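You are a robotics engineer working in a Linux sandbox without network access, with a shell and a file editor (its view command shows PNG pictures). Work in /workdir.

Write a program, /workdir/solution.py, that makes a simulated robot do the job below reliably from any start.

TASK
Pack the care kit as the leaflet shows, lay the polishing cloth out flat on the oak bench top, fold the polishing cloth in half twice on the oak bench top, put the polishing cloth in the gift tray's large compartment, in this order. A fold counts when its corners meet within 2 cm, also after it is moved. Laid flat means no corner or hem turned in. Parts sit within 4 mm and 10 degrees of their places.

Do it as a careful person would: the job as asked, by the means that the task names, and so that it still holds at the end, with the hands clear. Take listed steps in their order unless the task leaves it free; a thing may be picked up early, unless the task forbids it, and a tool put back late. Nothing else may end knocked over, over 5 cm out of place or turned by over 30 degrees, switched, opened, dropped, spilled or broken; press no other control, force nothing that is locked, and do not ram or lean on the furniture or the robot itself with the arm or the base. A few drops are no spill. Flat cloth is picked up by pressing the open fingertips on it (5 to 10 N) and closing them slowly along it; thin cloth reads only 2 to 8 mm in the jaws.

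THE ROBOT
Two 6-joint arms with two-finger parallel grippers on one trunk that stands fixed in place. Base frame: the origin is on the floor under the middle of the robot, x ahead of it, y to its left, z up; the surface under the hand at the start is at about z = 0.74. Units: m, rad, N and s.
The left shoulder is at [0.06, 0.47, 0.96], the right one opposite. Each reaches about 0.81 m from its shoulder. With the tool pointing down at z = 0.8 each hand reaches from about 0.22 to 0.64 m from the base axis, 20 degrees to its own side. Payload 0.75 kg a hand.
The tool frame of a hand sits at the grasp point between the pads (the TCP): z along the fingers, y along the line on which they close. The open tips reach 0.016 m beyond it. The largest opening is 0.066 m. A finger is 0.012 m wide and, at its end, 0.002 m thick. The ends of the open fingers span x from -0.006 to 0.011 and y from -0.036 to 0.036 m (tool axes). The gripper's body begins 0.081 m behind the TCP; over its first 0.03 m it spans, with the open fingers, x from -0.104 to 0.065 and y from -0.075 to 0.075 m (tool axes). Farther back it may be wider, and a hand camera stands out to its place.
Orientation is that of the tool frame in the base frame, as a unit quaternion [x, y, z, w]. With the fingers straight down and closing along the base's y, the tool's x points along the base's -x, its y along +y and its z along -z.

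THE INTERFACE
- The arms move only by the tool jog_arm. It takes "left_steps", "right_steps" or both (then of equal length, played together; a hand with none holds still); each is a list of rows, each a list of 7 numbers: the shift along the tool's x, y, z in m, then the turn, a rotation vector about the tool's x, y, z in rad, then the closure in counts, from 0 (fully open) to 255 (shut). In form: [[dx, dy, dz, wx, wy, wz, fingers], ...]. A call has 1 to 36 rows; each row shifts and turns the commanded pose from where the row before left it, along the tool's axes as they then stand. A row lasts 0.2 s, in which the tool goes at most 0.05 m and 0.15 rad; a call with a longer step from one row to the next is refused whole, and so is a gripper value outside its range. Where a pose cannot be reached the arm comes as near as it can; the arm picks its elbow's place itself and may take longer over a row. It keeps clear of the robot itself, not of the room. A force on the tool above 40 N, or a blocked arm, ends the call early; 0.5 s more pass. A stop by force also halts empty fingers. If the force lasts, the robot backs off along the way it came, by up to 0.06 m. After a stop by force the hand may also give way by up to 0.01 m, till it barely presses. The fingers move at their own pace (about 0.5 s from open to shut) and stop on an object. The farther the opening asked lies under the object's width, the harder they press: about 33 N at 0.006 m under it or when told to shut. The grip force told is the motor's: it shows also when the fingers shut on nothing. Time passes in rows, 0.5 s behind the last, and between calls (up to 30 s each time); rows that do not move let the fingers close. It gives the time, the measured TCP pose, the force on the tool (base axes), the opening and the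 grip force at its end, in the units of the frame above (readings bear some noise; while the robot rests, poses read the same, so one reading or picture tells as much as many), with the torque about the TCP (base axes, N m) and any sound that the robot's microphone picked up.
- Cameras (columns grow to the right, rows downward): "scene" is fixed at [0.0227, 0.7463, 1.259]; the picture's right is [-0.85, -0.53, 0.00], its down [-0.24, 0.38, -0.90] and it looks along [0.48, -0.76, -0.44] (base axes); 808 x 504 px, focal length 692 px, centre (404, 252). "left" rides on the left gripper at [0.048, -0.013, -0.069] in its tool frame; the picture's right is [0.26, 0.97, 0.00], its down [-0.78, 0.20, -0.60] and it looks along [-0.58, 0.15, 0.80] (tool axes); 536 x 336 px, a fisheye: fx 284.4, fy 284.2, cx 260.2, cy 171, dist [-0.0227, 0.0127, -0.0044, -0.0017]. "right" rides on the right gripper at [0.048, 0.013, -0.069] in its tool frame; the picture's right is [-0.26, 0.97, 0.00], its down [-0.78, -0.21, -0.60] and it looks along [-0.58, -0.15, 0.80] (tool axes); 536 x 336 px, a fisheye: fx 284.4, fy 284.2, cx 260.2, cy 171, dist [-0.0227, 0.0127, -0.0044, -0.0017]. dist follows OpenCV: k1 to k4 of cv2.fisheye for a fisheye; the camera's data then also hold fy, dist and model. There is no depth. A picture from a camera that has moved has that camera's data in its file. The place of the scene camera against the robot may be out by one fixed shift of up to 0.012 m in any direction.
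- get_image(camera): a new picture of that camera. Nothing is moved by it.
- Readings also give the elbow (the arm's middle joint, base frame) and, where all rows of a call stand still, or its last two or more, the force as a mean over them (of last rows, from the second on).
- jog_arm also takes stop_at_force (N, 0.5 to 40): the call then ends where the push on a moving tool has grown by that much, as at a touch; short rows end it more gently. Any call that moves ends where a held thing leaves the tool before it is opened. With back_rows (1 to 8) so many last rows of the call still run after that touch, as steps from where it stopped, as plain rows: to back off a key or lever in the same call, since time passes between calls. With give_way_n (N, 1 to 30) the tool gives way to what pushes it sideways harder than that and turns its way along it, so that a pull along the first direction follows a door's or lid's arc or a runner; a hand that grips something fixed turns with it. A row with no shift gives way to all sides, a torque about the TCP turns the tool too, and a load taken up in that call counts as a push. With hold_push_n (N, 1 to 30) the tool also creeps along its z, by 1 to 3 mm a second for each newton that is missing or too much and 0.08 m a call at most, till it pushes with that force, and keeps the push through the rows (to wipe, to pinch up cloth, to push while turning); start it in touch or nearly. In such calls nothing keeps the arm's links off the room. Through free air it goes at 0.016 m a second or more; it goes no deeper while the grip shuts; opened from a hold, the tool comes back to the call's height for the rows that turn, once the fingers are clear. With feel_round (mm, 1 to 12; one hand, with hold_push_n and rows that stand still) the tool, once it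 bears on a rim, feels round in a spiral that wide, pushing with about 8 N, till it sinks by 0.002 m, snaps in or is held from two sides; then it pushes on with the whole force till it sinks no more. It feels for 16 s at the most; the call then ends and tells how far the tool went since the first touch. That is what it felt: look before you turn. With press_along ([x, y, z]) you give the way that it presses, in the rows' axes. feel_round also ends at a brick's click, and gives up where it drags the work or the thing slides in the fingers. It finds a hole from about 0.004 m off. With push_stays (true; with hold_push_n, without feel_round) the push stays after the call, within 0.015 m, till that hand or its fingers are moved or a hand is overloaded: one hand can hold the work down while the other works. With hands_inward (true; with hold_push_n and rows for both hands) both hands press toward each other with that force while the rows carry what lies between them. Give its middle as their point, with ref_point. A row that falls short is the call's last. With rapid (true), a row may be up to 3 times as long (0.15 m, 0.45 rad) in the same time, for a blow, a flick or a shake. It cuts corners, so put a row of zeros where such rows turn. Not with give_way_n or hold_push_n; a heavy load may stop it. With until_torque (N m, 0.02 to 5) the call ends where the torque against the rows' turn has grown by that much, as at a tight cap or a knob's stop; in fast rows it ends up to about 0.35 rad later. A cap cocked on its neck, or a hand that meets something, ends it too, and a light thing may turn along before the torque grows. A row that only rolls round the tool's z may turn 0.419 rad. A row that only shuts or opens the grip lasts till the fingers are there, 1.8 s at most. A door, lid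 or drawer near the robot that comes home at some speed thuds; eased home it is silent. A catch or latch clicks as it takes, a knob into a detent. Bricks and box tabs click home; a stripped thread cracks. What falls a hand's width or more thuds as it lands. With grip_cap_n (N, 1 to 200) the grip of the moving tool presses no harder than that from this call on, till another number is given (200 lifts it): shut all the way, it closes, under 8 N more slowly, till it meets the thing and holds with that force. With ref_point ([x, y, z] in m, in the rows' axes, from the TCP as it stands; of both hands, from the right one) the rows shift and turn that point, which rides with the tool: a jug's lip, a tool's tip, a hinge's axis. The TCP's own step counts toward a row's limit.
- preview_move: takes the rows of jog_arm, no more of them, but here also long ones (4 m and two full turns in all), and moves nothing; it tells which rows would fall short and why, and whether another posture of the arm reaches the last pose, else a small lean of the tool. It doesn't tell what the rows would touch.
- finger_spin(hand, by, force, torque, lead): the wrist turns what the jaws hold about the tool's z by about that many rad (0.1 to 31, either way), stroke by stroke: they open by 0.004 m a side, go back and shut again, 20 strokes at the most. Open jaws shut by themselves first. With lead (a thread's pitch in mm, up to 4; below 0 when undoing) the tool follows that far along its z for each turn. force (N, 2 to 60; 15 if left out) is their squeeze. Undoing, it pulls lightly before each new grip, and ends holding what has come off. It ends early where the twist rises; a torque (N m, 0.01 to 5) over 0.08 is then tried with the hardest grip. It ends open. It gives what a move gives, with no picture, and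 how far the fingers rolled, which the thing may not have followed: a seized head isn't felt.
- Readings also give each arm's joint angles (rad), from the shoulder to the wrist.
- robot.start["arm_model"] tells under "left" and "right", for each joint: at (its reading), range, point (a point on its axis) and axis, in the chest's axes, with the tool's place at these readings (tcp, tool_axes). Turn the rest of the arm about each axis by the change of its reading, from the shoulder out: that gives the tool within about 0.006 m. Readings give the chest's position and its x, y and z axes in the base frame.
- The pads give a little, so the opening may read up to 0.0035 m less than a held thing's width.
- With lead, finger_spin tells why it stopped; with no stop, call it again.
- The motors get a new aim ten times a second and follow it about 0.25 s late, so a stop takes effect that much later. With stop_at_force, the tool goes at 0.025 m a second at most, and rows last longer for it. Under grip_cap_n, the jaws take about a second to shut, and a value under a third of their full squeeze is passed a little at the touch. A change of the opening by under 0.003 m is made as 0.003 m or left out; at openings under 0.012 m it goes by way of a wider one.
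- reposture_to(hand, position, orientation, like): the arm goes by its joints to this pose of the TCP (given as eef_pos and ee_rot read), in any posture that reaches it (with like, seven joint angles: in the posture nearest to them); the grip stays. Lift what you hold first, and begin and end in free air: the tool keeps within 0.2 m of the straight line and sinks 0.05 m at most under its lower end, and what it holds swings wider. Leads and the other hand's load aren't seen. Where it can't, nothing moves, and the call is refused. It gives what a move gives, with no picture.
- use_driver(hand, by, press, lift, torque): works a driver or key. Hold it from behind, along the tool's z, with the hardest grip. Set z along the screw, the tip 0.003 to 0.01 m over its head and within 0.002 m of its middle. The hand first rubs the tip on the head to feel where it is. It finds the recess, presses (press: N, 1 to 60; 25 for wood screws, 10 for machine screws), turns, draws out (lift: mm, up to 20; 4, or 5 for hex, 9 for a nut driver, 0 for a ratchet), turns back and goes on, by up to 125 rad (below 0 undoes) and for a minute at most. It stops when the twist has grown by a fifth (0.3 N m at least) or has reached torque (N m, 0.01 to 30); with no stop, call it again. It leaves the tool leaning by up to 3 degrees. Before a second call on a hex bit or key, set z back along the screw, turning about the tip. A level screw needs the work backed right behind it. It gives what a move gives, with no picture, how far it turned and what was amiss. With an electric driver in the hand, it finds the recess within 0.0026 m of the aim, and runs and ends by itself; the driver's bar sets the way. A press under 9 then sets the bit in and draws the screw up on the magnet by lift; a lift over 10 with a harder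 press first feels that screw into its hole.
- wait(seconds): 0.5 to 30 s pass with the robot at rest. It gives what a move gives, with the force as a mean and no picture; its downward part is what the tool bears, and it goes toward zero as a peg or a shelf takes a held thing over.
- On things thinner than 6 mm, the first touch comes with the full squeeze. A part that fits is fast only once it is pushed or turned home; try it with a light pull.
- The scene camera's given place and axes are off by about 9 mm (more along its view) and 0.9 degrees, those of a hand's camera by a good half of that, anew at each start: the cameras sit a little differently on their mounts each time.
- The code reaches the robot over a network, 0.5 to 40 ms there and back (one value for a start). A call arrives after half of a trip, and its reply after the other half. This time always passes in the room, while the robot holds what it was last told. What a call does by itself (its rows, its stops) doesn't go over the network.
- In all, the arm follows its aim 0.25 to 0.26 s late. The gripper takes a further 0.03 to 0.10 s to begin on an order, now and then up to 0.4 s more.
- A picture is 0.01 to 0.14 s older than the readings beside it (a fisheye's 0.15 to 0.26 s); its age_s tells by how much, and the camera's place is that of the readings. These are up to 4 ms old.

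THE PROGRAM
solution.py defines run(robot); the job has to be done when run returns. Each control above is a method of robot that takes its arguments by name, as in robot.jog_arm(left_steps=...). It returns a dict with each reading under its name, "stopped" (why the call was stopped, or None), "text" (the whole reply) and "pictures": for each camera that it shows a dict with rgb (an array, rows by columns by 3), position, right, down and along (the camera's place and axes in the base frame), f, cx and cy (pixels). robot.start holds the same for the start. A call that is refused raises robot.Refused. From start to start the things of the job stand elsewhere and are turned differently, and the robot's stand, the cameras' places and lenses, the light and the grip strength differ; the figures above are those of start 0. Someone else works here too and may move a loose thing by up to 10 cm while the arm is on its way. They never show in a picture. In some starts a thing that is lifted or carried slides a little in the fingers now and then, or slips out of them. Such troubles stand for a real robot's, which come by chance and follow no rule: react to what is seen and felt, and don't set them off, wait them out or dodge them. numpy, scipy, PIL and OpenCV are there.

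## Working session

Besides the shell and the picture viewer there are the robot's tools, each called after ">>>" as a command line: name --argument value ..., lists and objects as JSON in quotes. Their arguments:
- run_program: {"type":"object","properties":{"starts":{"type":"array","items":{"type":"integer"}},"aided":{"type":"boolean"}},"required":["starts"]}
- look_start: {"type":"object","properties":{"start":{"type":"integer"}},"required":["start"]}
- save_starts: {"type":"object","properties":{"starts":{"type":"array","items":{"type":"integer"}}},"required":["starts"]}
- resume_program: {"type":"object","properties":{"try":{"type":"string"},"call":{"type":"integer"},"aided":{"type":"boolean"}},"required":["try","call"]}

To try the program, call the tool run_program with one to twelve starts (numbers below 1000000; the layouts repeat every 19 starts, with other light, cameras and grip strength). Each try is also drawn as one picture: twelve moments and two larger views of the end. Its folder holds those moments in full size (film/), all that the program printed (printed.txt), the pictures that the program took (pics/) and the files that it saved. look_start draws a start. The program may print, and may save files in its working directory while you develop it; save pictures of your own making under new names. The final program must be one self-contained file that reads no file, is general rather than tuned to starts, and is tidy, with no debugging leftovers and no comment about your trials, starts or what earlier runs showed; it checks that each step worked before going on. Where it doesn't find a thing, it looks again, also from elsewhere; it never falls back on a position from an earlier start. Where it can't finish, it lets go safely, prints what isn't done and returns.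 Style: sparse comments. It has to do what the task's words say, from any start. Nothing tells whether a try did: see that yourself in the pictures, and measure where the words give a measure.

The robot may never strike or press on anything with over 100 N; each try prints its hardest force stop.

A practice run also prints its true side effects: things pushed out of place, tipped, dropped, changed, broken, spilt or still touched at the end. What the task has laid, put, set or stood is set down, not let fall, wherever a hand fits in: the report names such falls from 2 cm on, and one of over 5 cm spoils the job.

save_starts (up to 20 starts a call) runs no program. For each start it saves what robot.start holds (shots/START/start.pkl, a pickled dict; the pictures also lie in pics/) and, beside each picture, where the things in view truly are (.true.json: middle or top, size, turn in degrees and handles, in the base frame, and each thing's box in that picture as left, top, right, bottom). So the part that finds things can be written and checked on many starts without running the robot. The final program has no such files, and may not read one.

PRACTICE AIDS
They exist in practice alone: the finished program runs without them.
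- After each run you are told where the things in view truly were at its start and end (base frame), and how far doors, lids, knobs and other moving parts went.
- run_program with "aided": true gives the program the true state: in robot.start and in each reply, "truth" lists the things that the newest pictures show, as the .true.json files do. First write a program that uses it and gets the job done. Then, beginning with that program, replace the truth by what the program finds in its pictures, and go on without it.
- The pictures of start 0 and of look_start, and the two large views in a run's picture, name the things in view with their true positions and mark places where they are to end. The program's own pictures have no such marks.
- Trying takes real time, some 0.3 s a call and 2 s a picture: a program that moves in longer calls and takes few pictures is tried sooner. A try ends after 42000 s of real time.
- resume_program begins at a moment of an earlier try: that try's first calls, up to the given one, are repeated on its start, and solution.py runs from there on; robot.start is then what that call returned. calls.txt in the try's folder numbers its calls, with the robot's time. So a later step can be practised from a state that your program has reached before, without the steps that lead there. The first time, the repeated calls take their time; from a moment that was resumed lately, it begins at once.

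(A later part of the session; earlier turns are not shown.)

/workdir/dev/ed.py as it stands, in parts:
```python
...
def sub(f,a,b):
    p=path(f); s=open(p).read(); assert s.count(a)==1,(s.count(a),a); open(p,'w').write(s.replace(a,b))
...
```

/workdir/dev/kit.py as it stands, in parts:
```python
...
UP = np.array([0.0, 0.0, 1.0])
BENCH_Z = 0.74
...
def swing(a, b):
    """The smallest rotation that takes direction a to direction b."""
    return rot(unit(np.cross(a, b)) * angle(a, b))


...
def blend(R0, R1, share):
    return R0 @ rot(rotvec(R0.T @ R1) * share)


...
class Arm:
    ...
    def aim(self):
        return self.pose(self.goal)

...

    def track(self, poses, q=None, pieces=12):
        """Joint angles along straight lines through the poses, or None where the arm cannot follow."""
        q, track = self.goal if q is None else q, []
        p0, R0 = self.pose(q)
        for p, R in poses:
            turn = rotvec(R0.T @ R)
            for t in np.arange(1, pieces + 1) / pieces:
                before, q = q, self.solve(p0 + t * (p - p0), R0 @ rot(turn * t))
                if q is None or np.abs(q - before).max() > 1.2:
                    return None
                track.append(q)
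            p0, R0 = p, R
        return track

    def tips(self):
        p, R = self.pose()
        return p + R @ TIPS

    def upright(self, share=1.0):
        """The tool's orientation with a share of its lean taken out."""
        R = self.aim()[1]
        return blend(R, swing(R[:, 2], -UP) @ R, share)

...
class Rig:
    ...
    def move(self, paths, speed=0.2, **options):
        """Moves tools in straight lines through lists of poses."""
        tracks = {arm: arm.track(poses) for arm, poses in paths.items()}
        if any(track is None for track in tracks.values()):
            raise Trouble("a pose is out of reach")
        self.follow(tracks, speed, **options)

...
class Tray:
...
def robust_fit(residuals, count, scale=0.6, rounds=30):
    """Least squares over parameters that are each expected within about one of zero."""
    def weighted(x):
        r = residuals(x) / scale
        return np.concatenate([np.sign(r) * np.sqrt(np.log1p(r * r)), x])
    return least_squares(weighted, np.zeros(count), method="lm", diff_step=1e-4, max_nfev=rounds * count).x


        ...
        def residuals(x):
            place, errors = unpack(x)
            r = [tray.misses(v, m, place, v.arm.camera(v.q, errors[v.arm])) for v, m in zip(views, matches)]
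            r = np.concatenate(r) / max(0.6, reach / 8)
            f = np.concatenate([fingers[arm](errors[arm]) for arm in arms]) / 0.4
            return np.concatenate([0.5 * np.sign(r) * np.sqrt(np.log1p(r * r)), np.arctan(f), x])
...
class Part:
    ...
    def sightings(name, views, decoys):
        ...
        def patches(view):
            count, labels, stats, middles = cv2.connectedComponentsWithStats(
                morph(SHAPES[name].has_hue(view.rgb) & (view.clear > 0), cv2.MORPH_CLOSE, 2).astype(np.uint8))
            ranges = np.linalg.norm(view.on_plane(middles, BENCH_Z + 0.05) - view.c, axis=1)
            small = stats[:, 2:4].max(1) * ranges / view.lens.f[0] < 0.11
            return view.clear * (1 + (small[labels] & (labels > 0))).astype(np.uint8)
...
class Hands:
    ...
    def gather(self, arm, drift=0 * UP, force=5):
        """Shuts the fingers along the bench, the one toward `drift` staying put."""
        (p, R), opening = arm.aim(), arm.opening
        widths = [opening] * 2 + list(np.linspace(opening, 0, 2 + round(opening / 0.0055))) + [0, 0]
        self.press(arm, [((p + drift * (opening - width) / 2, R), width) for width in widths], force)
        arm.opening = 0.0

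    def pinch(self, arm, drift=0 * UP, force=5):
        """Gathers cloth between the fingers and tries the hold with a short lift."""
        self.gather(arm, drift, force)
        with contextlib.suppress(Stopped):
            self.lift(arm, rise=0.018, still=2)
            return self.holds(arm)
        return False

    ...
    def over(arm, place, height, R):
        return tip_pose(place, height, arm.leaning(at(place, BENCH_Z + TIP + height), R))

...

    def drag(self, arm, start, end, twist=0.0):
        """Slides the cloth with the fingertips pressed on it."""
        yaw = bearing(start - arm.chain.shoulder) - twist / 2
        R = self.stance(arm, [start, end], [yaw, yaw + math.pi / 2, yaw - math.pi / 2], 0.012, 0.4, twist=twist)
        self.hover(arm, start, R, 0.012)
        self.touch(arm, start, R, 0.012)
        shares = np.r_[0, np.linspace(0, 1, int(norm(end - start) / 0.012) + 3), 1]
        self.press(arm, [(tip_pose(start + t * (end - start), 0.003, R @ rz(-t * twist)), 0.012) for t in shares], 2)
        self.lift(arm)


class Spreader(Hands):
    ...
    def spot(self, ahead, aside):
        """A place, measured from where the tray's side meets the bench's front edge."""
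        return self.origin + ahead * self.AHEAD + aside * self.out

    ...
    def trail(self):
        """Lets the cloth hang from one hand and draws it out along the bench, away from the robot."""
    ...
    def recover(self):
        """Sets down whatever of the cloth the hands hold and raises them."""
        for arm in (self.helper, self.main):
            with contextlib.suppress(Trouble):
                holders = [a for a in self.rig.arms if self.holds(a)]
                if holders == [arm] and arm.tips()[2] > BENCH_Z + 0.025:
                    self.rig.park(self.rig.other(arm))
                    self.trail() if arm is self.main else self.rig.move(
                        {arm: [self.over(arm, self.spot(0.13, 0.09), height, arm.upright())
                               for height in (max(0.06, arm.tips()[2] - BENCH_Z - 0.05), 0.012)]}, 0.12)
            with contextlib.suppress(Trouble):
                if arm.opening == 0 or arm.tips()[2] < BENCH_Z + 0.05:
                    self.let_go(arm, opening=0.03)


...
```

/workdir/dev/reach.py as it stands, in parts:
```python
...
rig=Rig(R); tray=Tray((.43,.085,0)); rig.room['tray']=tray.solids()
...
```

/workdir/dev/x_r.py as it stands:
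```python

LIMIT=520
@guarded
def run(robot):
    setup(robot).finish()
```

```bash
cd /workdir/dev; sed -n 146,155p ../src/e_tray.py; grep -n "\.track(\|upright(\|gather(\|\.pinch(" ../src/*.py | cut -c1-170
```

```text
def robust_fit(residuals, count, scale=0.6, rounds=30):
    """Least squares over parameters that are each expected within about one of zero."""
    def weighted(x):
        r = residuals(x) / scale
        return np.concatenate([np.sign(r) * np.sqrt(np.log1p(r * r)), x])
    return least_squares(weighted, np.zeros(count), method="lm", diff_step=1e-4, max_nfev=rounds * count).x


../src/c_arm.py:118:    def upright(self, share=1.0):
../src/d_rig.py:65:        tracks = {arm: arm.track(poses) for arm, poses in paths.items()}
../src/l_folder.py:65:    def gather(self, arm, drift=0 * UP, force=5):
../src/l_folder.py:74:        self.gather(arm, drift, force)
../src/l_folder.py:223:            if self.pinch(arm):
../src/l_folder.py:250:                if self.pinch(arm):
../src/l_folder.py:265:            R = rot(np.cross(self.out, UP) * lean) @ arm.upright()
../src/l_folder.py:267:            track = arm.track([(p, arm.leaning(p, R, 0.004)) for p, R in path], pieces=6)
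../src/l_folder.py:286:                if self.pinch(arm, inward):
../src/l_folder.py:295:        self.rig.move({arm: [self.over(arm, here, 0.2, arm.aim()[1]), self.over(arm, here, 0.42, arm.upright())]}, 0.18)
../src/l_folder.py:311:                R = rot(np.cross(UP, sign * unit(b - a)) * 0.2) @ arm.upright()
../src/l_folder.py:466:                        {arm: [self.over(arm, self.spot(0.13, 0.09), height, arm.upright())
../src/m_folds.py:48:            self.gather(arm)
```

```bash
cd /workdir/dev; python3 - <<'EOF'
from ed import *
sub('e','def robust_fit(residuals, count, scale=0.6, rounds=30):','def robust_fit(residuals, count):')
sub('e','r = residuals(x) / scale','r = residuals(x) / 0.6')
sub('e','max_nfev=rounds * count','max_nfev=30 * count')
sub('c','def track(self, poses, q=None, pieces=12):','def track(self, poses, pieces=12):')
sub('c','q, track = self.goal if q is None else q, []','q, track = self.goal, []')
sub('c','''    def upright(self, share=1.0):
        """The tool's orientation with a share of its lean taken out."""
        R = self.aim()[1]
        return blend(R, swing(R[:, 2], -UP) @ R, share)''','''    def upright(self):
        """The tool's orientation with its lean taken out."""
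        R = self.aim()[1]
        return swing(R[:, 2], -UP) @ R''')
sub('l','def gather(self, arm, drift=0 * UP, force=5):','def gather(self, arm, drift=0 * UP):')
sub('l','for width in widths], force)','for width in widths], 5)')
sub('l','def pinch(self, arm, drift=0 * UP, force=5):','def pinch(self, arm, drift=0 * UP):')
sub('l','self.gather(arm, drift, force)','self.gather(arm, drift)')
sub('h','count, labels, stats, middles = cv2','_, labels, stats, middles = cv2')
sub('l','def drag(self, arm, start, end, twist=0.0):','def drag(self, arm, start, end, twist):')
sub('l','''                    self.trail() if arm is self.main else self.rig.move(
                        {arm: [self.over(arm, self.spot(0.13, 0.09), height, arm.upright())
                               for height in (max(0.06, arm.tips()[2] - BENCH_Z - 0.05), 0.012)]}, 0.12)
''','''                    if arm is self.main:
                        self.trail()
                    else:
                        heights = (max(0.06, arm.tips()[2] - BENCH_Z - 0.05), 0.012)
                        self.rig.move({arm: [self.over(arm, self.spot(0.13, 0.09), h, arm.upright()) for h in heights]}, 0.12)
''')
EOF
python3 ../build.py; grep -n "pinch\b\|gather\|upright" x_cloth.py x_job.py x_r.py | head; python3 mk.py x_r.py; python3 smoke.py 116_start4 2>&1 | tail -3; cp kit.py ../solution.py; cat ../src/i_packer.py
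```

```text
x_cloth.py:29:_pinch=Folder.pinch
x_cloth.py:30:def pinch(s,arm,*a):
x_cloth.py:31:    r=_pinch(s,arm,*a); s.rig.look(arm); c=C()-arm.tips(); log('pinch',arm.side,r,'%.1f'%(arm.width*1000),mm(min(c,key=norm))); return r
x_cloth.py:32:Folder.pinch=pinch
 201  453   recover@201   w18.3/65.9 [[314,25,6],[324,27,11],[326,24,11],[323,22,8]] 0.26
 204  456  finish@0 RAISED SystemError('end of record')
 204  456  EXC SystemError('end of record') [('run', 66), ('finish', 2472), ('see', 8), ('see', 1951), ('views', 1940), ('go', 675), ('follow', 68), ('follow', 584), ('pl


class Packer:
    """Stands the parts in their pockets: one hand carries them, the other one's camera helps to aim."""
    BACK = 0.05

    def __init__(self, rig, tray, bench, arm):
        self.rig, self.tray, self.bench, self.arm, self.watcher = rig, tray, bench, arm, rig.other(arm)
        self.parts, self.done, self.held, self.source = {}, set(), None, None

    def note(self, name, part):
        self.parts[name], self.rig.room[name] = part, [part.solid()] if part else []
        self.tray.contents = [part.solid() for part in self.parts.values() if part]
        self.done.discard(name)

    def screens(self, name):
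        return [solid for other in ("tray", *SHAPES) if other != name for solid in self.rig.room.get(other, [])]

    def sightings(self, name, views):
        return Part.sightings(name, views, self.rig.room.get("leaflet", []))

    def review(self, views):
        """Looks in new views for the parts that are missing or no longer where they were."""
        for name in SHAPES:
            if self.parts.get(name):
                part = self.parts[name].fitted(views, (6, 3), (0.003,) * 3 + (0.03,) * 3, self.screens(name))
                share, count = part.support(views, self.screens(name))
                if share > 0.25 or count < 100 * len(views) ** 0.5:
                    continue
            found = (Part.find(name, views, near, self.screens(name)) for near in self.sightings(name, views))
            self.note(name, next(filter(None, found), None))

    def likely_places(self, name):
        for _ in range(2):
            if self.parts.get(name):
                yield self.parts[name].centre
        for ahead in (0.32, 0.38):
            for arm in self.rig.arms:
                self.rig.park(arm)
            views = sweep(self.rig, ahead)
            views += inspect(self.rig, self.arm, at(self.tray.place + (0, 0.17 * self.arm.outward, 0), BENCH_Z), 0.35,
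                             ((-1.4, 0.6), (ahead, 0.5)))
            find_tray(self.rig, self.tray, self.watcher, views)
            self.review(views)
            yield from self.sightings(name, views)

    def locate(self, name):
        """Finds a part anew in close pictures, if need be after a look over the whole bench."""
        for attempt, near in enumerate(self.likely_places(name)):
            ahead = bearing(near - self.arm.chain.shoulder) + 0.4 * math.sin(2 * attempt)
            views = inspect(self.rig, self.arm, near, 0.22, ((ahead + 1.2, 0.6), (ahead, 0.15), (ahead - 1.0, 0.65)))
            if norm((near - self.tray.pocket(name))[:2]) < 0.02 and self.confirm([name], views):
                return self.parts[name]
            self.note(name, Part.find(name, views, near, self.screens(name), self.parts.get(name)))
            found = self.parts[name]
            self.review(views)
            if found:
                return found
        raise Trouble(f"the {name} is nowhere to be seen")

    def seats(self, name):
        """The poses in which a part sits in its pocket."""
        shape = SHAPES[name]
        turns = [rz(k * math.pi / 12) for k in range(24)] if shape.radius else [np.eye(3), rx(math.pi), ry(math.pi), rz(math.pi)]
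        return [Part(name, self.tray.pocket(name) + shape.half[2] * UP, rz(self.tray.yaw) @ R) for R in turns]

    def nearest_seat(self, part):
        seat = max(self.seats(part.name), key=lambda s: np.trace(s.R.T @ part.R))
        return Part(part.name, seat.centre, swing(part.R[:, 2], UP) @ part.R) if part.shape.radius else seat

    def rests(self, part):
        """Groups of like poses on free parts of the bench, in which a part can be set down to be taken better."""
        shape, shoulder = part.shape, self.arm.chain.shoulder
        places = [at(shoulder + reach * heading(a), BENCH_Z + 0.004) for reach in (0.33, 0.37, 0.41) for a in np.arange(-0.7, 0.4, 0.1)]
        places.sort(key=lambda p: norm(p - part.centre) - 10 * min(0.11, self.rig.gap(p[None], ("bench", part.name))))
        for place in [p for p in places if p[0] > self.bench.front + 0.11][:6:2]:
            upright, lying = at(place, BENCH_Z + shape.half[2]), at(place, BENCH_Z + (shape.radius or shape.half[0]))
            yield [Part(part.name, upright, rz(yaw) @ rx(flip)) for flip in (0, math.pi)[:1 if shape.radius else 2]
                   for yaw in np.arange(-3, 3, 0.3)]
            for yaw in bearing(place - shoulder) + self.arm.outward * np.array([1.2, -1.1, 1.9]):
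                yield [Part(part.name, lying, rz(yaw) @ ry(-math.pi / 2) @ rz(spin)) for spin in (0, math.pi)]

    def strain(self, name, poses, opening, ample):
        """A cost for how awkward and tight some poses of the hand are; infinite if one cannot be taken."""
        spare = 0.0 if self.held else 0.003
        joints = [self.arm.solve(*pose, 0.006 + 2 * spare) for pose in poses]
        if any(q is None or q[4] < 0.2 or abs(q[3]) > 1.5 or np.abs(q - joints[0]).max() > 1 for q in joints):
            return math.inf
        room = min(self.rig.hand_gap(pose, opening, (name,), ("bench", "board")) for pose in poses)
        floor = self.rig.gap(poses[0][0] + finger_points(round(opening, 3)) @ poses[0][1].T, (name,))
        if room < spare or floor < spare - 0.002:
            return math.inf
        stretch = norm(self.arm.chain.links(joints[0])[0][3] - self.arm.chain.shoulder) / self.arm.chain.span
        return 200 * max(0.0, ample - room) + 0.1 * abs(joints[0][5]) + max(0.0, 0.6 - joints[0][4]) + 10 * max(0.0, stretch - 0.93)

    def grasps(self, part, skew=0.0):
        """For each slant of the fingers against the part's axis, the best pose and opening to take it with.

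        Jaws that are set askew turn the part as they shut.
        """
        def fault(slant, below, depth, play):
            over_foot = top + shape.half[2] - below - depth * math.cos(slant) - 0.005 * abs(math.sin(slant))
            return 20 * abs(below - 0.007 - 0.01 * abs(slant)) + 60 * (0.029 - depth - play) + 120 * max(0.0, 0.028 - over_foot)
        shape, level = part.shape, bearing(part.R[2])
        frames = [[rz(level + k * math.pi / 12) for k in range(24)]] if shape.radius else [
            [rx(flip) @ rz(k * math.pi / 2)] for flip in (0, math.pi) for k in range(4)]
        top = shape.profile[shape.profile[:, 0] > shape.radius - 0.0003, 2].max() if shape.radius else shape.half[2]
        floor, plays = part.surface()[:, 2].min() + 0.0025, (0.018, 0.011) if abs(skew) < 0.3 else (0.02,)
        for group, slant in itertools.product(frames, np.arange(-2.7, 2.71, 0.15)):
            holds = sorted((fault(slant, *hold), *hold) for hold in
                           itertools.product((0.008, 0.011, 0.015, 0.022, 0.03), (0.011, 0.007, 0.004), plays))
            options = [(math.inf,)]
            for frame in group:
                R = rz(skew) @ part.R @ frame @ downward(0, slant)
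                if R[2, 2] > -0.45 or abs(R[2, 1]) > 0.33 or not shape.radius and abs(slant) > 1.6:
                    continue
                width = 2 * (shape.radius or abs(frame[:, 1] @ shape.half))
                for cost, below, depth, play in holds:
                    cost += abs(R[2, 1]) + 0.6 * abs(slant - 0.25)
                    reach, opening = (top - below) * part.R @ frame[:, 2], min(OPEN, width + play)
                    p = part.centre + reach - R @ (TIPS - depth * UP)
                    if cost < options[-1][0] and p[2] + (finger_points(round(opening, 3)) @ R[2]).min() > floor:
                        cost += self.strain(part.name, [(p - s * self.BACK * R[:, 2], R) for s in (0, 0.4, 1)], opening, 0.011)
                        if cost < options[-1][0]:
                            axes = rz(skew) @ (part.R @ frame if shape.radius else part.R)
                            held = Part(part.name, part.centre + reach - rz(skew) @ reach, axes)
                            options.append((cost, (p, R), opening, held.seen_from((p, R))))
            yield from options[1:][-1:]

    def placing(self, held, opening, goals):
        """The cost of the easiest of the goals for a part in the hand, and that goal."""
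        def cost(goal):
            p, R = held.carrier(goal)
            return self.strain(held.name, [(p, R), (p + 0.04 * UP, R), (p - self.BACK * R[:, 2], R)], opening, 0.007)
        return min(((cost(goal), goal) for goal in goals), key=lambda option: option[0])

    def transfer(self, grasps, goals):
        """The grasp with which a part gets most easily to one of the goals, and that goal; None if there is none."""
        least, best = math.inf, None
        for cost, pose, opening, held in sorted(grasps, key=lambda grasp: grasp[0]):
            if cost < least:
                more, goal = self.placing(held, opening - 0.006, goals)
                if cost + more < least:
                    least, best = cost + more, ((pose, opening, held), goal)
        return best

    def plan(self, part):
        """The best grasp and, unless it leads straight to the pocket, a rest from which another grasp does."""
        for skew in (0, 0.2, -0.2, 0.4, -0.4, 0.55, -0.55):
            grasps, seats = list(self.grasps(part, skew)), self.seats(part.name)
            direct, detours = self.transfer(grasps, seats), []
            if direct:
                return direct[0], None
            for detour in filter(None, (self.transfer(grasps, rests) for rests in self.rests(part))):
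                if self.transfer(self.grasps(detour[1]), seats):
                    return detour
                detours.append(detour)
            if detours:
                return detours[0]
        raise Trouble(f"there is no room to take the {part.name}")

    def take(self, part, pose, opening, held):
        rig, arm, (p, R) = self.rig, self.arm, pose
        rig.go(arm, arm.solve(p - self.BACK * R[:, 2], R), opening, still=1)
        view = rig.look(arm)
        seen = part.fitted([view], (12, 6, 3), (0.004, 0.004, 0, 0, 0, 0))
        if seen.support([view])[0] < 0.12 or norm(seen.centre - part.centre) > 0.008:
            raise Trouble(f"the {part.name} has moved")
        p = p + (seen.centre - part.centre) @ R[:, 1] * R[:, 1]
        rig.move({arm: [(p - 0.028 * R[:, 2], R)]}, 0.06, trust=1)
        rig.move({arm: [(p - 0.012 * R[:, 2], R)]}, 0.04)
        rig.move({arm: [(p, R)]}, 0.04, trust=0)
        held = held.carried_by((p, R)).seen_from(arm.pose())
        rig.grip([arm], max(0.0, opening - 0.026), 5)
        rig.grip([arm], 0.0)
        if not opening - 0.026 < arm.width < opening - 0.005:
            rig.grip([arm], opening, 3)
            raise Trouble(f"the fingers have missed the {part.name}")
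        self.note(part.name, None)
        self.held, self.source, arm.load = held, held.carried_by(arm.pose()), held.surface()
        rig.move({arm: [(p + 0.03 * UP, R)]}, 0.06)

    def watch(self):
        """Measures with both hands' cameras how the part sits in the hand; tells whether the tray is there."""
        pocket = self.tray.pocket(self.held.name)
        views = self.tray.follow([self.rig.look(arm) for arm in self.rig.arms])
        if not views or norm(self.tray.pocket(self.held.name) - pocket) > 0.012:
            return False
        part = self.held.carried_by(self.arm.pose()).fitted(views, (14, 10, 5, 3))
        if part.support(views)[0] < 0.35:
            part = Part.find(part.name, views, part.centre, known=part) or part
        if part.support(views)[0] > 0.15:
            self.held = part.seen_from(self.arm.pose())
        self.rig.room["tray"] = self.tray.solids()
        return True

    def bring(self, attempt):
        """Holds the part over its pocket, with the other hand's camera beside it."""
        rig, arm = self.rig, self.arm
        cost, seat = self.placing(self.held, arm.width + 0.012, self.seats(self.held.name))
        p, R = self.held.carrier(seat)
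        if cost < math.inf:
            rig.go(arm, arm.solve(p + 0.04 * UP, R), speed=0.15)
        elif norm(self.offset()[:2]) > 0.01:
            raise Trouble(f"the {seat.name}'s pocket is out of reach")
        posts = self.posts(at(seat.centre, Tray.TOP + 0.02))
        for q in posts[attempt % 4:] + posts:
            with contextlib.suppress(Trouble):
                return rig.go(self.watcher, q, OPEN, alone=False, still=1)

    def posts(self, target):
        """Joint angles from which the watcher has a free view of a target, the best first."""
        (p, R), side, options = self.arm.pose(), self.arm.outward, []
        things = np.vstack([p + HAND_BODY @ R.T] + [part.surface() for part in self.parts.values() if part]) - target
        own = self.arm.camera(self.arm.q)[0] - target
        for distance, aside, slant in itertools.product((0.21, 0.28), (-0.1, 0.2, 0.5, 0.8, 1.1), (0.6, 0.8)):
            q = viewpoint(self.rig, self.watcher, target, distance, aside * side, slant, aside * side, (-0.33, -0.12 * side, 0.94))
            if q is not None:
                sight = unit(self.watcher.camera(q)[0] - target)
                clear = np.linalg.norm(np.cross(things[things @ sight > 0], sight), axis=1).min(initial=0.035)
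                options.append((2 * distance + abs(angle(sight, UP) - 0.75) - 30 * clear - math.sin(angle(sight, own)), q))
        return [q for _, q in sorted(options, key=lambda option: option[0])]

    def foot(self):
        """The lower end of the held part, in tool axes."""
        axis = self.held.R[:, 2]
        return self.held.centre - axis * self.held.shape.half[2] * np.sign(self.arm.pose()[1][2] @ axis)

    def offset(self):
        """Where the held part's lower end is, from the middle of its pocket's mouth."""
        p, R = self.arm.pose()
        return p + R @ self.foot() - at(self.tray.pocket(self.held.name), Tray.TOP)

    def aimed(self, offset):
        """The tool's pose that holds the part upright at such an offset."""
        p, R = self.held.carrier(self.nearest_seat(self.held.carried_by(self.arm.pose())))
        return p + offset + (Tray.TOP - Tray.FLOOR) * UP, R

    def enters(self, aside):
        """Lines the part up a little aside of its pocket's middle and tries whether it goes in."""
        for _ in range(3):
            self.rig.home_in(self.arm, self.aimed(aside + 0.005 * UP), self.foot())
            self.watch()
            miss = norm((self.offset() - aside)[:2])
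            if not 0.0015 < miss < 0.01:
                break
        if miss < 0.003:
            self.lower(-0.005, 0.02)
        if self.offset()[2] < -0.001:
            self.lower(-0.009, 0.02)
            self.watch()
        return self.offset()[2] < -0.004 and norm(self.offset()[:2]) < 0.006

    def lower(self, height, speed):
        """Moves the part straight up or down to a height over its pocket's mouth."""
        p, R = self.arm.aim()
        self.rig.move({self.arm: [(at(p, Tray.TOP + height - R[2] @ self.foot()), R)]}, speed, trust=0, still=1)

    def insert(self):
        for attempt in range(7):
            self.bring(attempt)
            if not self.watch():
                find_tray(self.rig, self.tray, self.watcher)
            elif self.arm.pose()[1][2] @ (TIPS - self.foot()) < 0.014:
                raise Trouble(f"the {self.held.name} has slid too far in the fingers")
            elif self.enters(0.001 * (attempt > 1) * heading(2.5 * attempt)):
                self.lower(Tray.FLOOR - Tray.TOP, 0.03)
                return self.release()
            self.lower(0.018, 0.05)
        raise Trouble(f"the {self.held.name} does not go into its pocket")

    def set_down(self, *rests):
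        """Puts the held part on the bench, or failing that back where it was."""
        arm, held = self.arm, self.held
        groups = itertools.chain([[rest] for rest in rests], self.rests(held.carried_by(arm.pose())))
        options = (self.placing(held, arm.width + 0.012, goals) for goals in groups)
        p, R = held.carrier(next((goal for cost, goal in options if cost < math.inf), self.source))
        self.rig.go(arm, arm.solve(p + 0.03 * UP, R), speed=0.15, trust=1)
        self.rig.move({arm: [(p - 0.002 * UP, R)]}, 0.03, trust=0)
        self.release()

    def release(self):
        rig, arm = self.rig, self.arm
        if self.held and arm.width > 0.01:
            self.note(self.held.name, self.held.carried_by(arm.pose()))
        if arm.opening < max(0.001, arm.width - 0.003):
            rig.grip([arm], min(OPEN, arm.width + 0.012), 3)
        self.held, arm.load, (p, R) = None, np.zeros((0, 3)), arm.aim()
        rig.move({arm: [(p - self.BACK * R[:, 2], R)]}, 0.06, still=1)

    def confirm(self, names, views):
        """Checks in new views whether parts sit in their pockets."""
        views = self.tray.follow(views) or views
        for name in names:
            seat, screens = self.seats(name)[0], self.screens(name)
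            part = seat.fitted(views, (8, 5, 3), (0.002, 0.002, 0.004, 0.03, 0.03, 0.03), screens)
            enough = 0.12 if name in self.done else 0.22
            self.done.discard(name)
            if norm((part.centre - seat.centre) * (1, 1, 0.8)) < 0.005 and part.support(views, screens)[0] > enough:
                self.note(name, part)
                self.done.add(name)
        return self.done.issuperset(names)

    def free_hand(self):
        """After a mishap, sets down what the hand still holds and backs it away."""
        if self.held and self.arm.width > 0.01:
            self.set_down()
        elif self.held or self.rig.arm_gap(self.arm, self.arm.q) < 0.01:
            self.release()

    def make_ready(self):
        self.free_hand()
        try:
            self.rig.park(self.watcher)
        except Trouble:
            self.rig.park(self.arm)
            self.rig.park(self.watcher)

    def advance(self, name):
        """Takes a part one step toward its pocket."""
        self.make_ready()
        part = self.locate(name)
        if name not in self.done:
            grasp, rest = self.plan(part)
            self.take(part, *grasp)
            if rest:
                return self.set_down(rest)
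            self.insert()
            self.confirm([name], [self.rig.look(arm) for arm in self.rig.arms])

    def row_views(self):
        """Pictures with the row of pockets across them."""
        self.make_ready()
        return [view for aside in (-0.35, 0.35) for view in inspect(
            self.rig, self.arm, self.tray.world([Tray.POCKET_X, -0.07 * aside, Tray.TOP + 0.02]), 0.25,
            [(self.tray.yaw + aside, 0.75, self.tray.yaw + aside - 0.25 * self.arm.outward)])]

    def pack(self):
        """Packs what is not yet packed, until a look at the whole kit finds nothing amiss."""
        for _ in range(4):
            for name, _ in itertools.product(SHAPES, range(3)):
                if name not in self.done:
                    with contextlib.suppress(Trouble):
                        self.advance(name)
            with contextlib.suppress(Trouble):
                self.confirm(SHAPES, self.row_views())
                for name in [name for name in SHAPES if name not in self.done]:
                    self.locate(name)
            if self.done.issuperset(SHAPES):
                return
        raise Trouble("not in its pocket: " + ", ".join(name for name in SHAPES if name not in self.done))
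```

>>> run_program --starts '[1000,1001,1002,1003,1004,1005,1006,1007,1008,1009,1010,1011]'

```text
start 1000: the program ran to its end; ended at 924 s after 528 calls; force stops 0; side effects: none; picture: runs/173_start1000/film.png
truly, at the start (base frame, m): silver dip jar middle [0.455, 0.251, 0.772], turned -118.0 degrees; gem wash bottle middle [0.636, 0.231, 0.755], turned -93.0 degrees; rouge stick middle [0.391, 0.206, 0.769], turned 108.0 degrees; polish stick middle [0.277, 0.283, 0.772], turned 47.0 degrees; buffing block middle [0.34, 0.315, 0.768], turned -17.0 degrees; polishing cloth middle [0.513, -0.402, 0.759], its own corners [[0.621, -0.333, 0.781], [0.442, -0.305, 0.745], [0.402, -0.459, 0.745], [0.583, -0.478, 0.747]], 41% lying open; oak bench top top [0.645, 0.085, 0.74], turned -90.0 degrees; gift tray's large compartment top [0.396, 0.085, 0.745], turned -90.0 degrees; care goods board middle [0.44, 0.265, 0.744], turned -90.0 degrees; gift tray middle [0.43, 0.085, 0.753], turned -90.0 degrees; small basket middle [0.51, -0.4, 0.77], turned -105.0 degrees
truly, at the end (base frame, m): silver dip jar middle [0.522, 0.129, 0.769], turned -139.0 degrees; gem wash bottle middle [0.523, 0.078, 0.783], turned 151.0 degrees; rouge stick middle [0.521, 0.175, 0.777], turned 135.0 degrees; polish stick middle [0.522, -0.005, 0.777], turned 82.0 degrees; buffing block middle [0.523, 0.035, 0.77], turned -90.0 degrees; polishing cloth middle [0.392, 0.084, 0.75], its own corners [[0.322, 0.021, 0.746], [0.319, 0.024, 0.755], [0.321, 0.023, 0.75], [0.332, 0.018, 0.746]], 26% lying open; oak bench top top [0.645, 0.085, 0.74], turned -90.0 degrees; gift tray's large compartment top [0.398, 0.084, 0.745], turned -90.0 degrees; small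 basket middle [0.507, -0.4, 0.77], turned -105.0 degrees; care goods board middle [0.44, 0.265, 0.744], turned -90.0 degrees; teal t-shirt middle [0.627, 0.63, 0.766], its own corners (two of the hem, then the upper outer ends) [[0.604, 0.685, 0.746], [0.651, 0.66, 0.742], [0.593, 0.621, 0.741], [0.773, 0.632, 0.747]], the middle of its top edge [0.665, 0.591, 0.742], 20% lying open

start 1001: the program ran to its end; ended at 867 s after 476 calls; force stops 0; side effects: none; picture: runs/173_start1001/film.png
truly, at the start (base frame, m): silver dip jar middle [0.489, 0.235, 0.772], turned 81.0 degrees; gem wash bottle middle [0.398, 0.267, 0.786], turned -148.0 degrees; rouge stick middle [0.336, 0.341, 0.75], turned 180.0 degrees; polish stick middle [0.285, 0.35, 0.75], turned 6.0 degrees; buffing block middle [0.326, 0.265, 0.771], turned -90.0 degrees; polishing cloth middle [0.705, -0.418, 0.759], its own corners [[0.786, -0.319, 0.781], [0.607, -0.347, 0.745], [0.616, -0.507, 0.745], [0.795, -0.469, 0.747]], 40% lying open; oak bench top top [0.645, 0.085, 0.74], turned -90.0 degrees; gift tray's large compartment top [0.396, 0.085, 0.745], turned -90.0 degrees; care goods board middle [0.44, 0.265, 0.744], turned -90.0 degrees; gift tray middle [0.43, 0.085, 0.753], turned -90.0 degrees; care kit leaflet middle [0.751, 0.112, 0.873], turned -101.0 degrees
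truly, at the end (base frame, m): silver dip jar middle [0.516, 0.133, 0.769], turned 46.0 degrees; gem wash bottle middle [0.516, 0.082, 0.783], turned 148.0 degrees; rouge stick middle [0.516, 0.179, 0.777], turned 42.0 degrees; polish stick middle [0.515, 0.001, 0.777], turned 131.0 degrees; buffing block middle [0.517, 0.039, 0.768], turned 90.0 degrees; polishing cloth middle [0.399, 0.08, 0.749], its own corners [[0.329, 0.015, 0.746], [0.334, 0.013, 0.753], [0.335, 0.015, 0.751], [0.334, 0.014, 0.748]], 26% lying open; oak bench top top [0.645, 0.085, 0.74], turned -90.0 degrees; gift tray's large compartment top [0.392, 0.089, 0.745], turned -90.0 degrees; care goods board middle [0.44, 0.265, 0.744], turned -90.0 degrees; teal t-shirt middle [0.627, 0.63, 0.766], its own corners (two of the hem, then the upper outer ends) [[0.604, 0.685, 0.746], [0.651, 0.66, 0.742], [0.593, 0.621, 0.741], [0.773, 0.632, 0.747]], the middle of its top edge [0.665, 0.591, 0.742], 20% lying open

start 1002: the program ran to its end; ended at 865 s after 487 calls; force stops 0; side effects: none; picture: runs/173_start1002/film.png
truly, at the start (base frame, m): silver dip jar middle [0.396, 0.268, 0.772], turned -87.0 degrees; gem wash bottle middle [0.567, 0.206, 0.755], turned 38.0 degrees; rouge stick middle [0.412, 0.22, 0.772], turned -91.0 degrees; polish stick middle [0.295, 0.251, 0.78], turned 23.0 degrees; buffing block middle [0.489, 0.278, 0.771], turned -87.0 degrees; polishing cloth middle [0.671, -0.454, 0.759], its own corners [[0.746, -0.35, 0.781], [0.569, -0.389, 0.745], [0.587, -0.548, 0.745], [0.763, -0.499, 0.747]], 39% lying open; oak bench top top [0.595, 0.085, 0.74], turned -90.0 degrees; gift tray's large compartment top [0.345, 0.085, 0.745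], turned -90.0 degrees; care goods board middle [0.393, 0.267, 0.744], turned -87.0 degrees; gift tray middle [0.38, 0.085, 0.753], turned -90.0 degrees; care kit leaflet middle [0.716, 0.157, 0.873], turned -86.0 degrees
truly, at the end (base frame, m): silver dip jar middle [0.468, 0.128, 0.769], turned -107.0 degrees; gem wash bottle middle [0.469, 0.078, 0.783], turned 15.0 degrees; rouge stick middle [0.468, 0.175, 0.777], turned -108.0 degrees; polish stick middle [0.47, -0.006, 0.777], turned -49.0 degrees; buffing block middle [0.47, 0.035, 0.768], turned -90.0 degrees; polishing cloth middle [0.337, 0.081, 0.75], its own corners [[0.263, 0.023, 0.746], [0.26, 0.025, 0.752], [0.262, 0.026, 0.75], [0.269, 0.023, 0.748]], 26% lying open; oak bench top top [0.595, 0.085, 0.74], turned -90.0 degrees; gift tray's large compartment top [0.345, 0.084, 0.745], turned -90.0 degrees; care goods board middle [0.392, 0.269, 0.744], turned -87.0 degrees; teal t-shirt middle [0.577, 0.631, 0.766], its own corners (two of the hem, then the upper outer ends) [[0.554, 0.686, 0.746], [0.6, 0.66, 0.742], [0.543, 0.621, 0.741], [0.723, 0.632, 0.747]], the middle of its top edge [0.615, 0.591, 0.742], 20% lying open; small basket middle [0.663, -0.455, 0.77], turned -84.0 degrees; gift tray middle [0.38, 0.085, 0.753], turned -90.0 degrees

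start 1003: the program ran to its end; ended at 912 s after 533 calls; force stops 0; side effects: none; picture: runs/173_start1003/film.png
truly, at the start (base frame, m): silver dip jar middle [0.51, 0.313, 0.769], turned 91.0 degrees; gem wash bottle middle [0.389, 0.298, 0.786], turned 175.0 degrees; rouge stick middle [0.514, 0.249, 0.78], turned 118.0 degrees; polish stick middle [0.433, 0.285, 0.78], turned -125.0 degrees; buffing block middle [0.267, 0.323, 0.751], turned -74.0 degrees; polishing cloth middle [0.49, -0.396, 0.759], its own corners [[0.601, -0.333, 0.781], [0.424, -0.295, 0.745], [0.375, -0.447, 0.745], [0.555, -0.476, 0.747]], 40% lying open; oak bench top top [0.645, 0.085, 0.74], turned -90.0 degrees; gift tray's large compartment top [0.396, 0.085, 0.745], turned -90.0 degrees; gift tray middle [0.43, 0.085, 0.753], turned -90.0 degrees; small basket middle [0.487, -0.394, 0.77], turned -108.0 degrees; care goods board middle [0.443, 0.276, 0.744], turned -99.0 degrees
truly, at the end (base frame, m): silver dip jar middle [0.517, 0.129, 0.769], turned 34.0 degrees; gem wash bottle middle [0.518, 0.078, 0.783], turned -145.0 degrees; rouge stick middle [0.517, 0.177, 0.777], turned 89.0 degrees; polish stick middle [0.517, -0.004, 0.777], turned -4.0 degrees; buffing block middle [0.516, 0.036, 0.768], turned -89.0 degrees; polishing cloth middle [0.39, 0.082, 0.75], its own corners [[0.318, 0.02, 0.747], [0.316, 0.021, 0.752], [0.319, 0.024, 0.75], [0.326, 0.019, 0.748]], 26% lying open; oak bench top top [0.645, 0.085, 0.74], turned -90.0 degrees; gift tray's large compartment top [0.394, 0.086, 0.745], turned -90.0 degrees; small basket middle [0.484, -0.394, 0.77], turned -108.0 degrees; care goods board middle [0.442, 0.274, 0.744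], turned -98.0 degrees

start 1004: the program ran to its end; ended at 1281 s after 719 calls; force stops 0; side effects: none; picture: runs/173_start1004/film.png
truly, at the start (base frame, m): silver dip jar middle [0.446, 0.282, 0.772], turned -124.0 degrees; gem wash bottle middle [0.578, 0.291, 0.786], turned -110.0 degrees; rouge stick middle [0.343, 0.338, 0.75], turned 179.0 degrees; polish stick middle [0.526, 0.342, 0.75], turned 180.0 degrees; buffing block middle [0.306, 0.265, 0.771], turned 180.0 degrees; polishing cloth middle [0.532, -0.412, 0.759], its own corners [[0.575, -0.292, 0.781], [0.416, -0.378, 0.745], [0.477, -0.525, 0.745], [0.633, -0.431, 0.747]], 40% lying open; oak bench top top [0.645, 0.085, 0.74], turned -90.0 degrees; gift tray's large compartment top [0.396, 0.085, 0.745], turned -90.0 degrees; care goods board middle [0.444, 0.26, 0.744], turned -90.0 degrees; gift tray middle [0.43, 0.085, 0.753], turned -90.0 degrees
truly, at the end (base frame, m): silver dip jar middle [0.517, 0.132, 0.769], turned -146.0 degrees; gem wash bottle middle [0.516, 0.08, 0.783], turned -129.0 degrees; rouge stick middle [0.515, 0.178, 0.777], turned 66.0 degrees; polish stick middle [0.517, -0.002, 0.777], turned -62.0 degrees; buffing block middle [0.517, 0.038, 0.768], turned -89.0 degrees; polishing cloth middle [0.387, 0.066, 0.75], its own corners [[0.318, -0.009, 0.746], [0.317, -0.002, 0.751], [0.32, 0.01, 0.746], [0.317, 0.013, 0.746]], 26% lying open; oak bench top top [0.645, 0.085, 0.74], turned -90.0 degrees; gift tray's large compartment top [0.393, 0.086, 0.745], turned -89.0 degrees; small basket middle [0.531, -0.413, 0.77], turned -67.0 degrees; care goods board middle [0.444, 0.26, 0.744], turned -90.0 degrees

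start 1005: the program ran to its end; ended at 884 s after 513 calls; force stops 0; side effects: none; picture: runs/173_start1005/film.png
truly, at the start (base frame, m): silver dip jar middle [0.481, 0.285, 0.772], turned -170.0 degrees; gem wash bottle middle [0.542, 0.253, 0.786], turned 158.0 degrees; rouge stick middle [0.394, 0.254, 0.78], turned 77.0 degrees; polish stick middle [0.351, 0.206, 0.77], turned -150.0 degrees; buffing block middle [0.337, 0.291, 0.771], turned -96.0 degrees; polishing cloth middle [0.512, -0.339, 0.759], its own corners [[0.617, -0.265, 0.781], [0.437, -0.245, 0.745], [0.404, -0.401, 0.745], [0.586, -0.412, 0.747]], 40% lying open; oak bench top top [0.645, 0.085, 0.74], turned -90.0 degrees; gift tray's large compartment top [0.396, 0.085, 0.745], turned -90.0 degrees; care goods board middle [0.44, 0.265, 0.744], turned -90.0 degrees; gift tray middle [0.43, 0.085, 0.753], turned -90.0 degrees; small basket middle [0.509, -0.337, 0.77], turned -102.0 degrees
truly, at the end (base frame, m): silver dip jar middle [0.516, 0.129, 0.769], turned 161.0 degrees; gem wash bottle middle [0.517, 0.078, 0.783], turned 139.0 degrees; rouge stick middle [0.515, 0.176, 0.777], turned 50.0 degrees; polish stick middle [0.517, -0.005, 0.777], turned -92.0 degrees; buffing block middle [0.515, 0.035, 0.768], turned -89.0 degrees; polishing cloth middle [0.398, 0.078, 0.75], its own corners [[0.333, 0.011, 0.746], [0.329, 0.011, 0.754], [0.331, 0.011, 0.749], [0.34, 0.009, 0.747]], 26% lying open; oak bench top top [0.645, 0.085, 0.74], turned -90.0 degrees; gift tray's large compartment top [0.392, 0.086, 0.745], turned -90.0 degrees; small basket middle [0.508, -0.337, 0.77], turned -102.0 degrees; care goods board middle [0.44, 0.266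, 0.744], turned -90.0 degrees

start 1006: the program ran to its end; ended at 879 s after 495 calls; force stops 0; side effects: none; picture: runs/173_start1006/film.png
truly, at the start (base frame, m): silver dip jar middle [0.404, 0.25, 0.772], turned -83.0 degrees; gem wash bottle middle [0.462, 0.25, 0.786], turned 39.0 degrees; rouge stick middle [0.344, 0.35, 0.75], turned -1.0 degrees; polish stick middle [0.411, 0.314, 0.772], turned 106.0 degrees; buffing block middle [0.3, 0.213, 0.764], turned 91.0 degrees; polishing cloth middle [0.632, -0.434, 0.759], its own corners [[0.709, -0.332, 0.781], [0.531, -0.367, 0.745], [0.547, -0.526, 0.745], [0.724, -0.481, 0.747]], 41% lying open; oak bench top top [0.645, 0.085, 0.74], turned -90.0 degrees; gift tray's large compartment top [0.395, 0.085, 0.745], turned -90.0 degrees; gift tray middle [0.43, 0.085, 0.753], turned -90.0 degrees; care goods board middle [0.44, 0.265, 0.744], turned -90.0 degrees
truly, at the end (base frame, m): silver dip jar middle [0.518, 0.129, 0.769], turned -121.0 degrees; gem wash bottle middle [0.518, 0.08, 0.783], turned -9.0 degrees; rouge stick middle [0.519, 0.177, 0.777], turned 87.0 degrees; polish stick middle [0.518, -0.003, 0.777], turned 23.0 degrees; buffing block middle [0.517, 0.037, 0.768], turned 90.0 degrees; polishing cloth middle [0.389, 0.072, 0.75], its own corners [[0.316, 0.018, 0.746], [0.317, 0.007, 0.748], [0.322, 0.017, 0.748], [0.321, 0.019, 0.748]], 27% lying open; oak bench top top [0.645, 0.085, 0.74], turned -90.0 degrees; gift tray's large compartment top [0.394, 0.086, 0.745], turned -90.0 degrees; care goods board middle [0.44, 0.265, 0.744], turned -90.0 degrees; small basket middle [0.628, -0.434, 0.77], turned -85.0 degrees; teal t-shirt middle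 [0.627, 0.631, 0.766], its own corners (two of the hem, then the upper outer ends) [[0.604, 0.686, 0.746], [0.65, 0.66, 0.742], [0.593, 0.621, 0.741], [0.773, 0.632, 0.747]], the middle of its top edge [0.665, 0.591, 0.742], 20% lying open

start 1007: the program ran to its end; ended at 852 s after 473 calls; force stops 0; side effects: none; picture: runs/173_start1007/film.png
truly, at the start (base frame, m): silver dip jar middle [0.445, 0.251, 0.772], turned 136.0 degrees; gem wash bottle middle [0.594, 0.18, 0.755], turned -173.0 degrees; rouge stick middle [0.316, 0.266, 0.78], turned 77.0 degrees; polish stick middle [0.387, 0.24, 0.78], turned 2.0 degrees; buffing block middle [0.367, 0.295, 0.771], turned 167.0 degrees; polishing cloth middle [0.572, -0.428, 0.759], its own corners [[0.676, -0.353, 0.781], [0.496, -0.334, 0.745], [0.464, -0.491, 0.745], [0.646, -0.5, 0.747]], 40% lying open; oak bench top top [0.645, 0.085, 0.74], turned -90.0 degrees; gift tray's large compartment top [0.396, 0.085, 0.745], turned -90.0 degrees; gift tray middle [0.43, 0.085, 0.753], turned -90.0 degrees; care goods board middle [0.44, 0.265, 0.744], turned -90.0 degrees
truly, at the end (base frame, m): silver dip jar middle [0.521, 0.128, 0.769], turned 98.0 degrees; gem wash bottle middle [0.521, 0.078, 0.783], turned 77.0 degrees; rouge stick middle [0.52, 0.176, 0.777], turned 75.0 degrees; polish stick middle [0.52, -0.005, 0.777], turned -71.0 degrees; buffing block middle [0.52, 0.034, 0.768], turned -90.0 degrees; polishing cloth middle [0.392, 0.077, 0.75], its own corners [[0.321, 0.019, 0.746], [0.314, 0.017, 0.755], [0.316, 0.021, 0.747], [0.325, 0.018, 0.747]], 26% lying open; oak bench top top [0.645, 0.085, 0.74], turned -90.0 degrees; gift tray's large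 compartment top [0.396, 0.085, 0.745], turned -90.0 degrees; care goods board middle [0.44, 0.265, 0.744], turned -90.0 degrees; small basket middle [0.568, -0.426, 0.77], turned -101.0 degrees

start 1008: the program ran to its end; ended at 835 s after 461 calls; force stops 0; side effects: none; picture: runs/173_start1008/film.png
truly, at the start (base frame, m): silver dip jar middle [0.44, 0.313, 0.769], turned 39.0 degrees; gem wash bottle middle [0.545, 0.292, 0.786], turned 25.0 degrees; rouge stick middle [0.502, 0.267, 0.78], turned -91.0 degrees; polish stick middle [0.381, 0.28, 0.78], turned 82.0 degrees; buffing block middle [0.295, 0.286, 0.771], turned -71.0 degrees; polishing cloth middle [0.577, -0.387, 0.759], its own corners [[0.698, -0.346, 0.781], [0.531, -0.275, 0.745], [0.455, -0.415, 0.745], [0.626, -0.478, 0.747]], 41% lying open; oak bench top top [0.645, 0.085, 0.74], turned -90.0 degrees; gift tray's large compartment top [0.396, 0.085, 0.745], turned -90.0 degrees; gift tray middle [0.43, 0.085, 0.753], turned -90.0 degrees; care goods board middle [0.435, 0.267, 0.744], turned -91.0 degrees; small basket middle [0.574, -0.384, 0.77], turned -119.0 degrees
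truly, at the end (base frame, m): silver dip jar middle [0.519, 0.129, 0.769], turned -110.0 degrees; gem wash bottle middle [0.517, 0.078, 0.783], turned -36.0 degrees; rouge stick middle [0.517, 0.176, 0.777], turned -112.0 degrees; polish stick middle [0.519, -0.006, 0.777], turned 13.0 degrees; buffing block middle [0.518, 0.034, 0.768], turned 89.0 degrees; polishing cloth middle [0.388, 0.08, 0.75], its own corners [[0.323, 0.015, 0.746], [0.318, 0.012, 0.751], [0.321, 0.014, 0.749], [0.329, 0.015, 0.747]], 27% lying open; oak bench top top [0.645, 0.085, 0.74], turned -90.0 degrees; gift tray's large compartment top [0.394, 0.085, 0.745], turned -90.0 degrees; care goods board middle [0.435, 0.267, 0.744], turned -91.0 degrees; small basket middle [0.571, -0.383, 0.77], turned -119.0 degrees; teal t-shirt middle [0.627, 0.63, 0.766], its own corners (two of the hem, then the upper outer ends) [[0.604, 0.685, 0.746], [0.651, 0.66, 0.742], [0.593, 0.621, 0.741], [0.773, 0.632, 0.747]], the middle of its top edge [0.665, 0.591, 0.742], 20% lying open

start 1009: the program ran to its end; ended at 891 s after 491 calls; force stops 0; side effects: none; picture: runs/173_start1009/film.png
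truly, at the start (base frame, m): silver dip jar middle [0.404, 0.24, 0.772], turned 163.0 degrees; gem wash bottle middle [0.562, 0.265, 0.786], turned -90.0 degrees; rouge stick middle [0.507, 0.265, 0.78], turned -90.0 degrees; polish stick middle [0.352, 0.351, 0.75], turned -180.0 degrees; buffing block middle [0.305, 0.242, 0.771], turned -4.0 degrees; polishing cloth middle [0.484, -0.341, 0.759], its own corners [[0.559, -0.238, 0.781], [0.382, -0.275, 0.745], [0.4, -0.434, 0.745], [0.576, -0.387, 0.747]], 41% lying open; oak bench top top [0.645, 0.085, 0.74], turned -90.0 degrees; gift tray's large compartment top [0.396, 0.085, 0.745], turned -90.0 degrees; care goods board middle [0.44, 0.265, 0.744], turned -90.0 degrees; gift tray middle [0.43, 0.085, 0.753], turned -90.0 degrees; small basket middle [0.48, -0.34, 0.77], turned -84.0 degrees; care kit leaflet middle [0.791, 0.133, 0.873], turned -92.0 degrees
truly, at the end (base frame, m): silver dip jar middle [0.519, 0.128, 0.769], turned 133.0 degrees; gem wash bottle middle [0.519, 0.077, 0.783], turned -124.0 degrees; rouge stick middle [0.519, 0.174, 0.777], turned -123.0 degrees; polish stick middle [0.519, -0.006, 0.777], turned 66.0 degrees; buffing block middle [0.518, 0.036, 0.768], turned 90.0 degrees; polishing cloth middle [0.391, 0.075, 0.749], its own corners [[0.327, 0.007, 0.747], [0.325, 0.01, 0.755], [0.326, 0.007, 0.751], [0.334, 0.004, 0.748]], 26% lying open; oak bench top top [0.645, 0.085, 0.74], turned -90.0 degrees; gift tray's large compartment top [0.395, 0.084, 0.745], turned -90.0 degrees; small basket middle [0.481, -0.342, 0.77], turned -84.0 degrees; care goods board middle [0.44, 0.265, 0.744], turned -90.0 degrees; teal t-shirt middle [0.627, 0.63, 0.766], its own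 corners (two of the hem, then the upper outer ends) [[0.604, 0.685, 0.746], [0.651, 0.66, 0.742], [0.593, 0.621, 0.741], [0.773, 0.632, 0.747]], the middle of its top edge [0.665, 0.591, 0.742], 20% lying open

start 1010: the program ran to its end; ended at 996 s after 592 calls; force stops 2, the hardest at 45 N; side effects: none; picture: runs/173_start1010/film.png
truly, at the start (base frame, m): silver dip jar middle [0.446, 0.293, 0.772], turned 47.0 degrees; gem wash bottle middle [0.625, 0.213, 0.778], turned 59.0 degrees; rouge stick middle [0.556, 0.27, 0.78], turned -42.0 degrees; polish stick middle [0.342, 0.206, 0.77], turned -174.0 degrees; buffing block middle [0.355, 0.333, 0.751], turned 110.0 degrees; polishing cloth middle [0.482, -0.459, 0.759], its own corners [[0.591, -0.393, 0.781], [0.413, -0.36, 0.745], [0.369, -0.514, 0.745], [0.55, -0.537, 0.747]], 40% lying open; oak bench top top [0.645, 0.085, 0.74], turned -90.0 degrees; gift tray's large compartment top [0.396, 0.085, 0.745], turned -90.0 degrees; care goods board middle [0.44, 0.265, 0.744], turned -90.0 degrees; gift tray middle [0.43, 0.085, 0.753], turned -90.0 degrees
truly, at the end (base frame, m): silver dip jar middle [0.52, 0.126, 0.769], turned 35.0 degrees; gem wash bottle middle [0.521, 0.075, 0.783], turned 32.0 degrees; rouge stick middle [0.519, 0.172, 0.777], turned -63.0 degrees; polish stick middle [0.521, -0.008, 0.777], turned -147.0 degrees; buffing block middle [0.52, 0.033, 0.768], turned -89.0 degrees; polishing cloth middle [0.398, 0.077, 0.75], its own corners [[0.335, 0.012, 0.746], [0.326, 0.013, 0.753], [0.33, 0.002, 0.748], [0.34, 0.017, 0.747]], 28% lying open; oak bench top top [0.645, 0.085, 0.74], turned -90.0 degrees; gift tray's large compartment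 top [0.396, 0.08, 0.745], turned -89.0 degrees; small basket middle [0.474, -0.453, 0.77], turned -106.0 degrees; care goods board middle [0.44, 0.265, 0.744], turned -90.0 degrees; teal t-shirt middle [0.627, 0.63, 0.766], its own corners (two of the hem, then the upper outer ends) [[0.604, 0.685, 0.746], [0.651, 0.66, 0.742], [0.593, 0.621, 0.741], [0.773, 0.632, 0.747]], the middle of its top edge [0.665, 0.591, 0.742], 20% lying open

start 1011: the program ran to its end; ended at 967 s after 549 calls; force stops 0; side effects: none; picture: runs/173_start1011/film.png
truly, at the start (base frame, m): silver dip jar middle [0.443, 0.265, 0.772], turned -90.0 degrees; gem wash bottle middle [0.636, 0.238, 0.755], turned 85.0 degrees; rouge stick middle [0.386, 0.287, 0.78], turned -91.0 degrees; polish stick middle [0.538, 0.344, 0.75], turned -180.0 degrees; buffing block middle [0.326, 0.265, 0.771], turned -90.0 degrees; polishing cloth middle [0.523, -0.386, 0.759], its own corners [[0.632, -0.319, 0.781], [0.454, -0.287, 0.745], [0.411, -0.441, 0.745], [0.592, -0.463, 0.747]], 40% lying open; oak bench top top [0.645, 0.085, 0.74], turned -90.0 degrees; gift tray's large compartment top [0.396, 0.085, 0.745], turned -90.0 degrees; care goods board middle [0.44, 0.265, 0.744], turned -90.0 degrees; gift tray middle [0.43, 0.085, 0.753], turned -90.0 degrees; small basket middle [0.52, -0.384, 0.77], turned -106.0 degrees
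truly, at the end (base frame, m): silver dip jar middle [0.52, 0.132, 0.769], turned -112.0 degrees; gem wash bottle middle [0.519, 0.079, 0.783], turned 63.0 degrees; rouge stick middle [0.519, 0.178, 0.777], turned -115.0 degrees; polish stick middle [0.519, -0.004, 0.777], turned -64.0 degrees; buffing block middle [0.519, 0.036, 0.768], turned 89.0 degrees; polishing cloth middle [0.385, 0.085, 0.75], its own corners [[0.31, 0.028, 0.747], [0.312, 0.031, 0.754], [0.312, 0.032, 0.749], [0.316, 0.024, 0.748]], 26% lying open; oak bench top top [0.645, 0.085, 0.74], turned -90.0 degrees; gift tray's large compartment top [0.395, 0.088, 0.745], turned -90.0 degrees; small basket middle [0.518, -0.384, 0.77], turned -106.0 degrees; care goods board middle [0.44, 0.265, 0.744], turned -90.0 degrees; gift tray middle [0.429, 0.088, 0.753], turned -90.0 degrees
```

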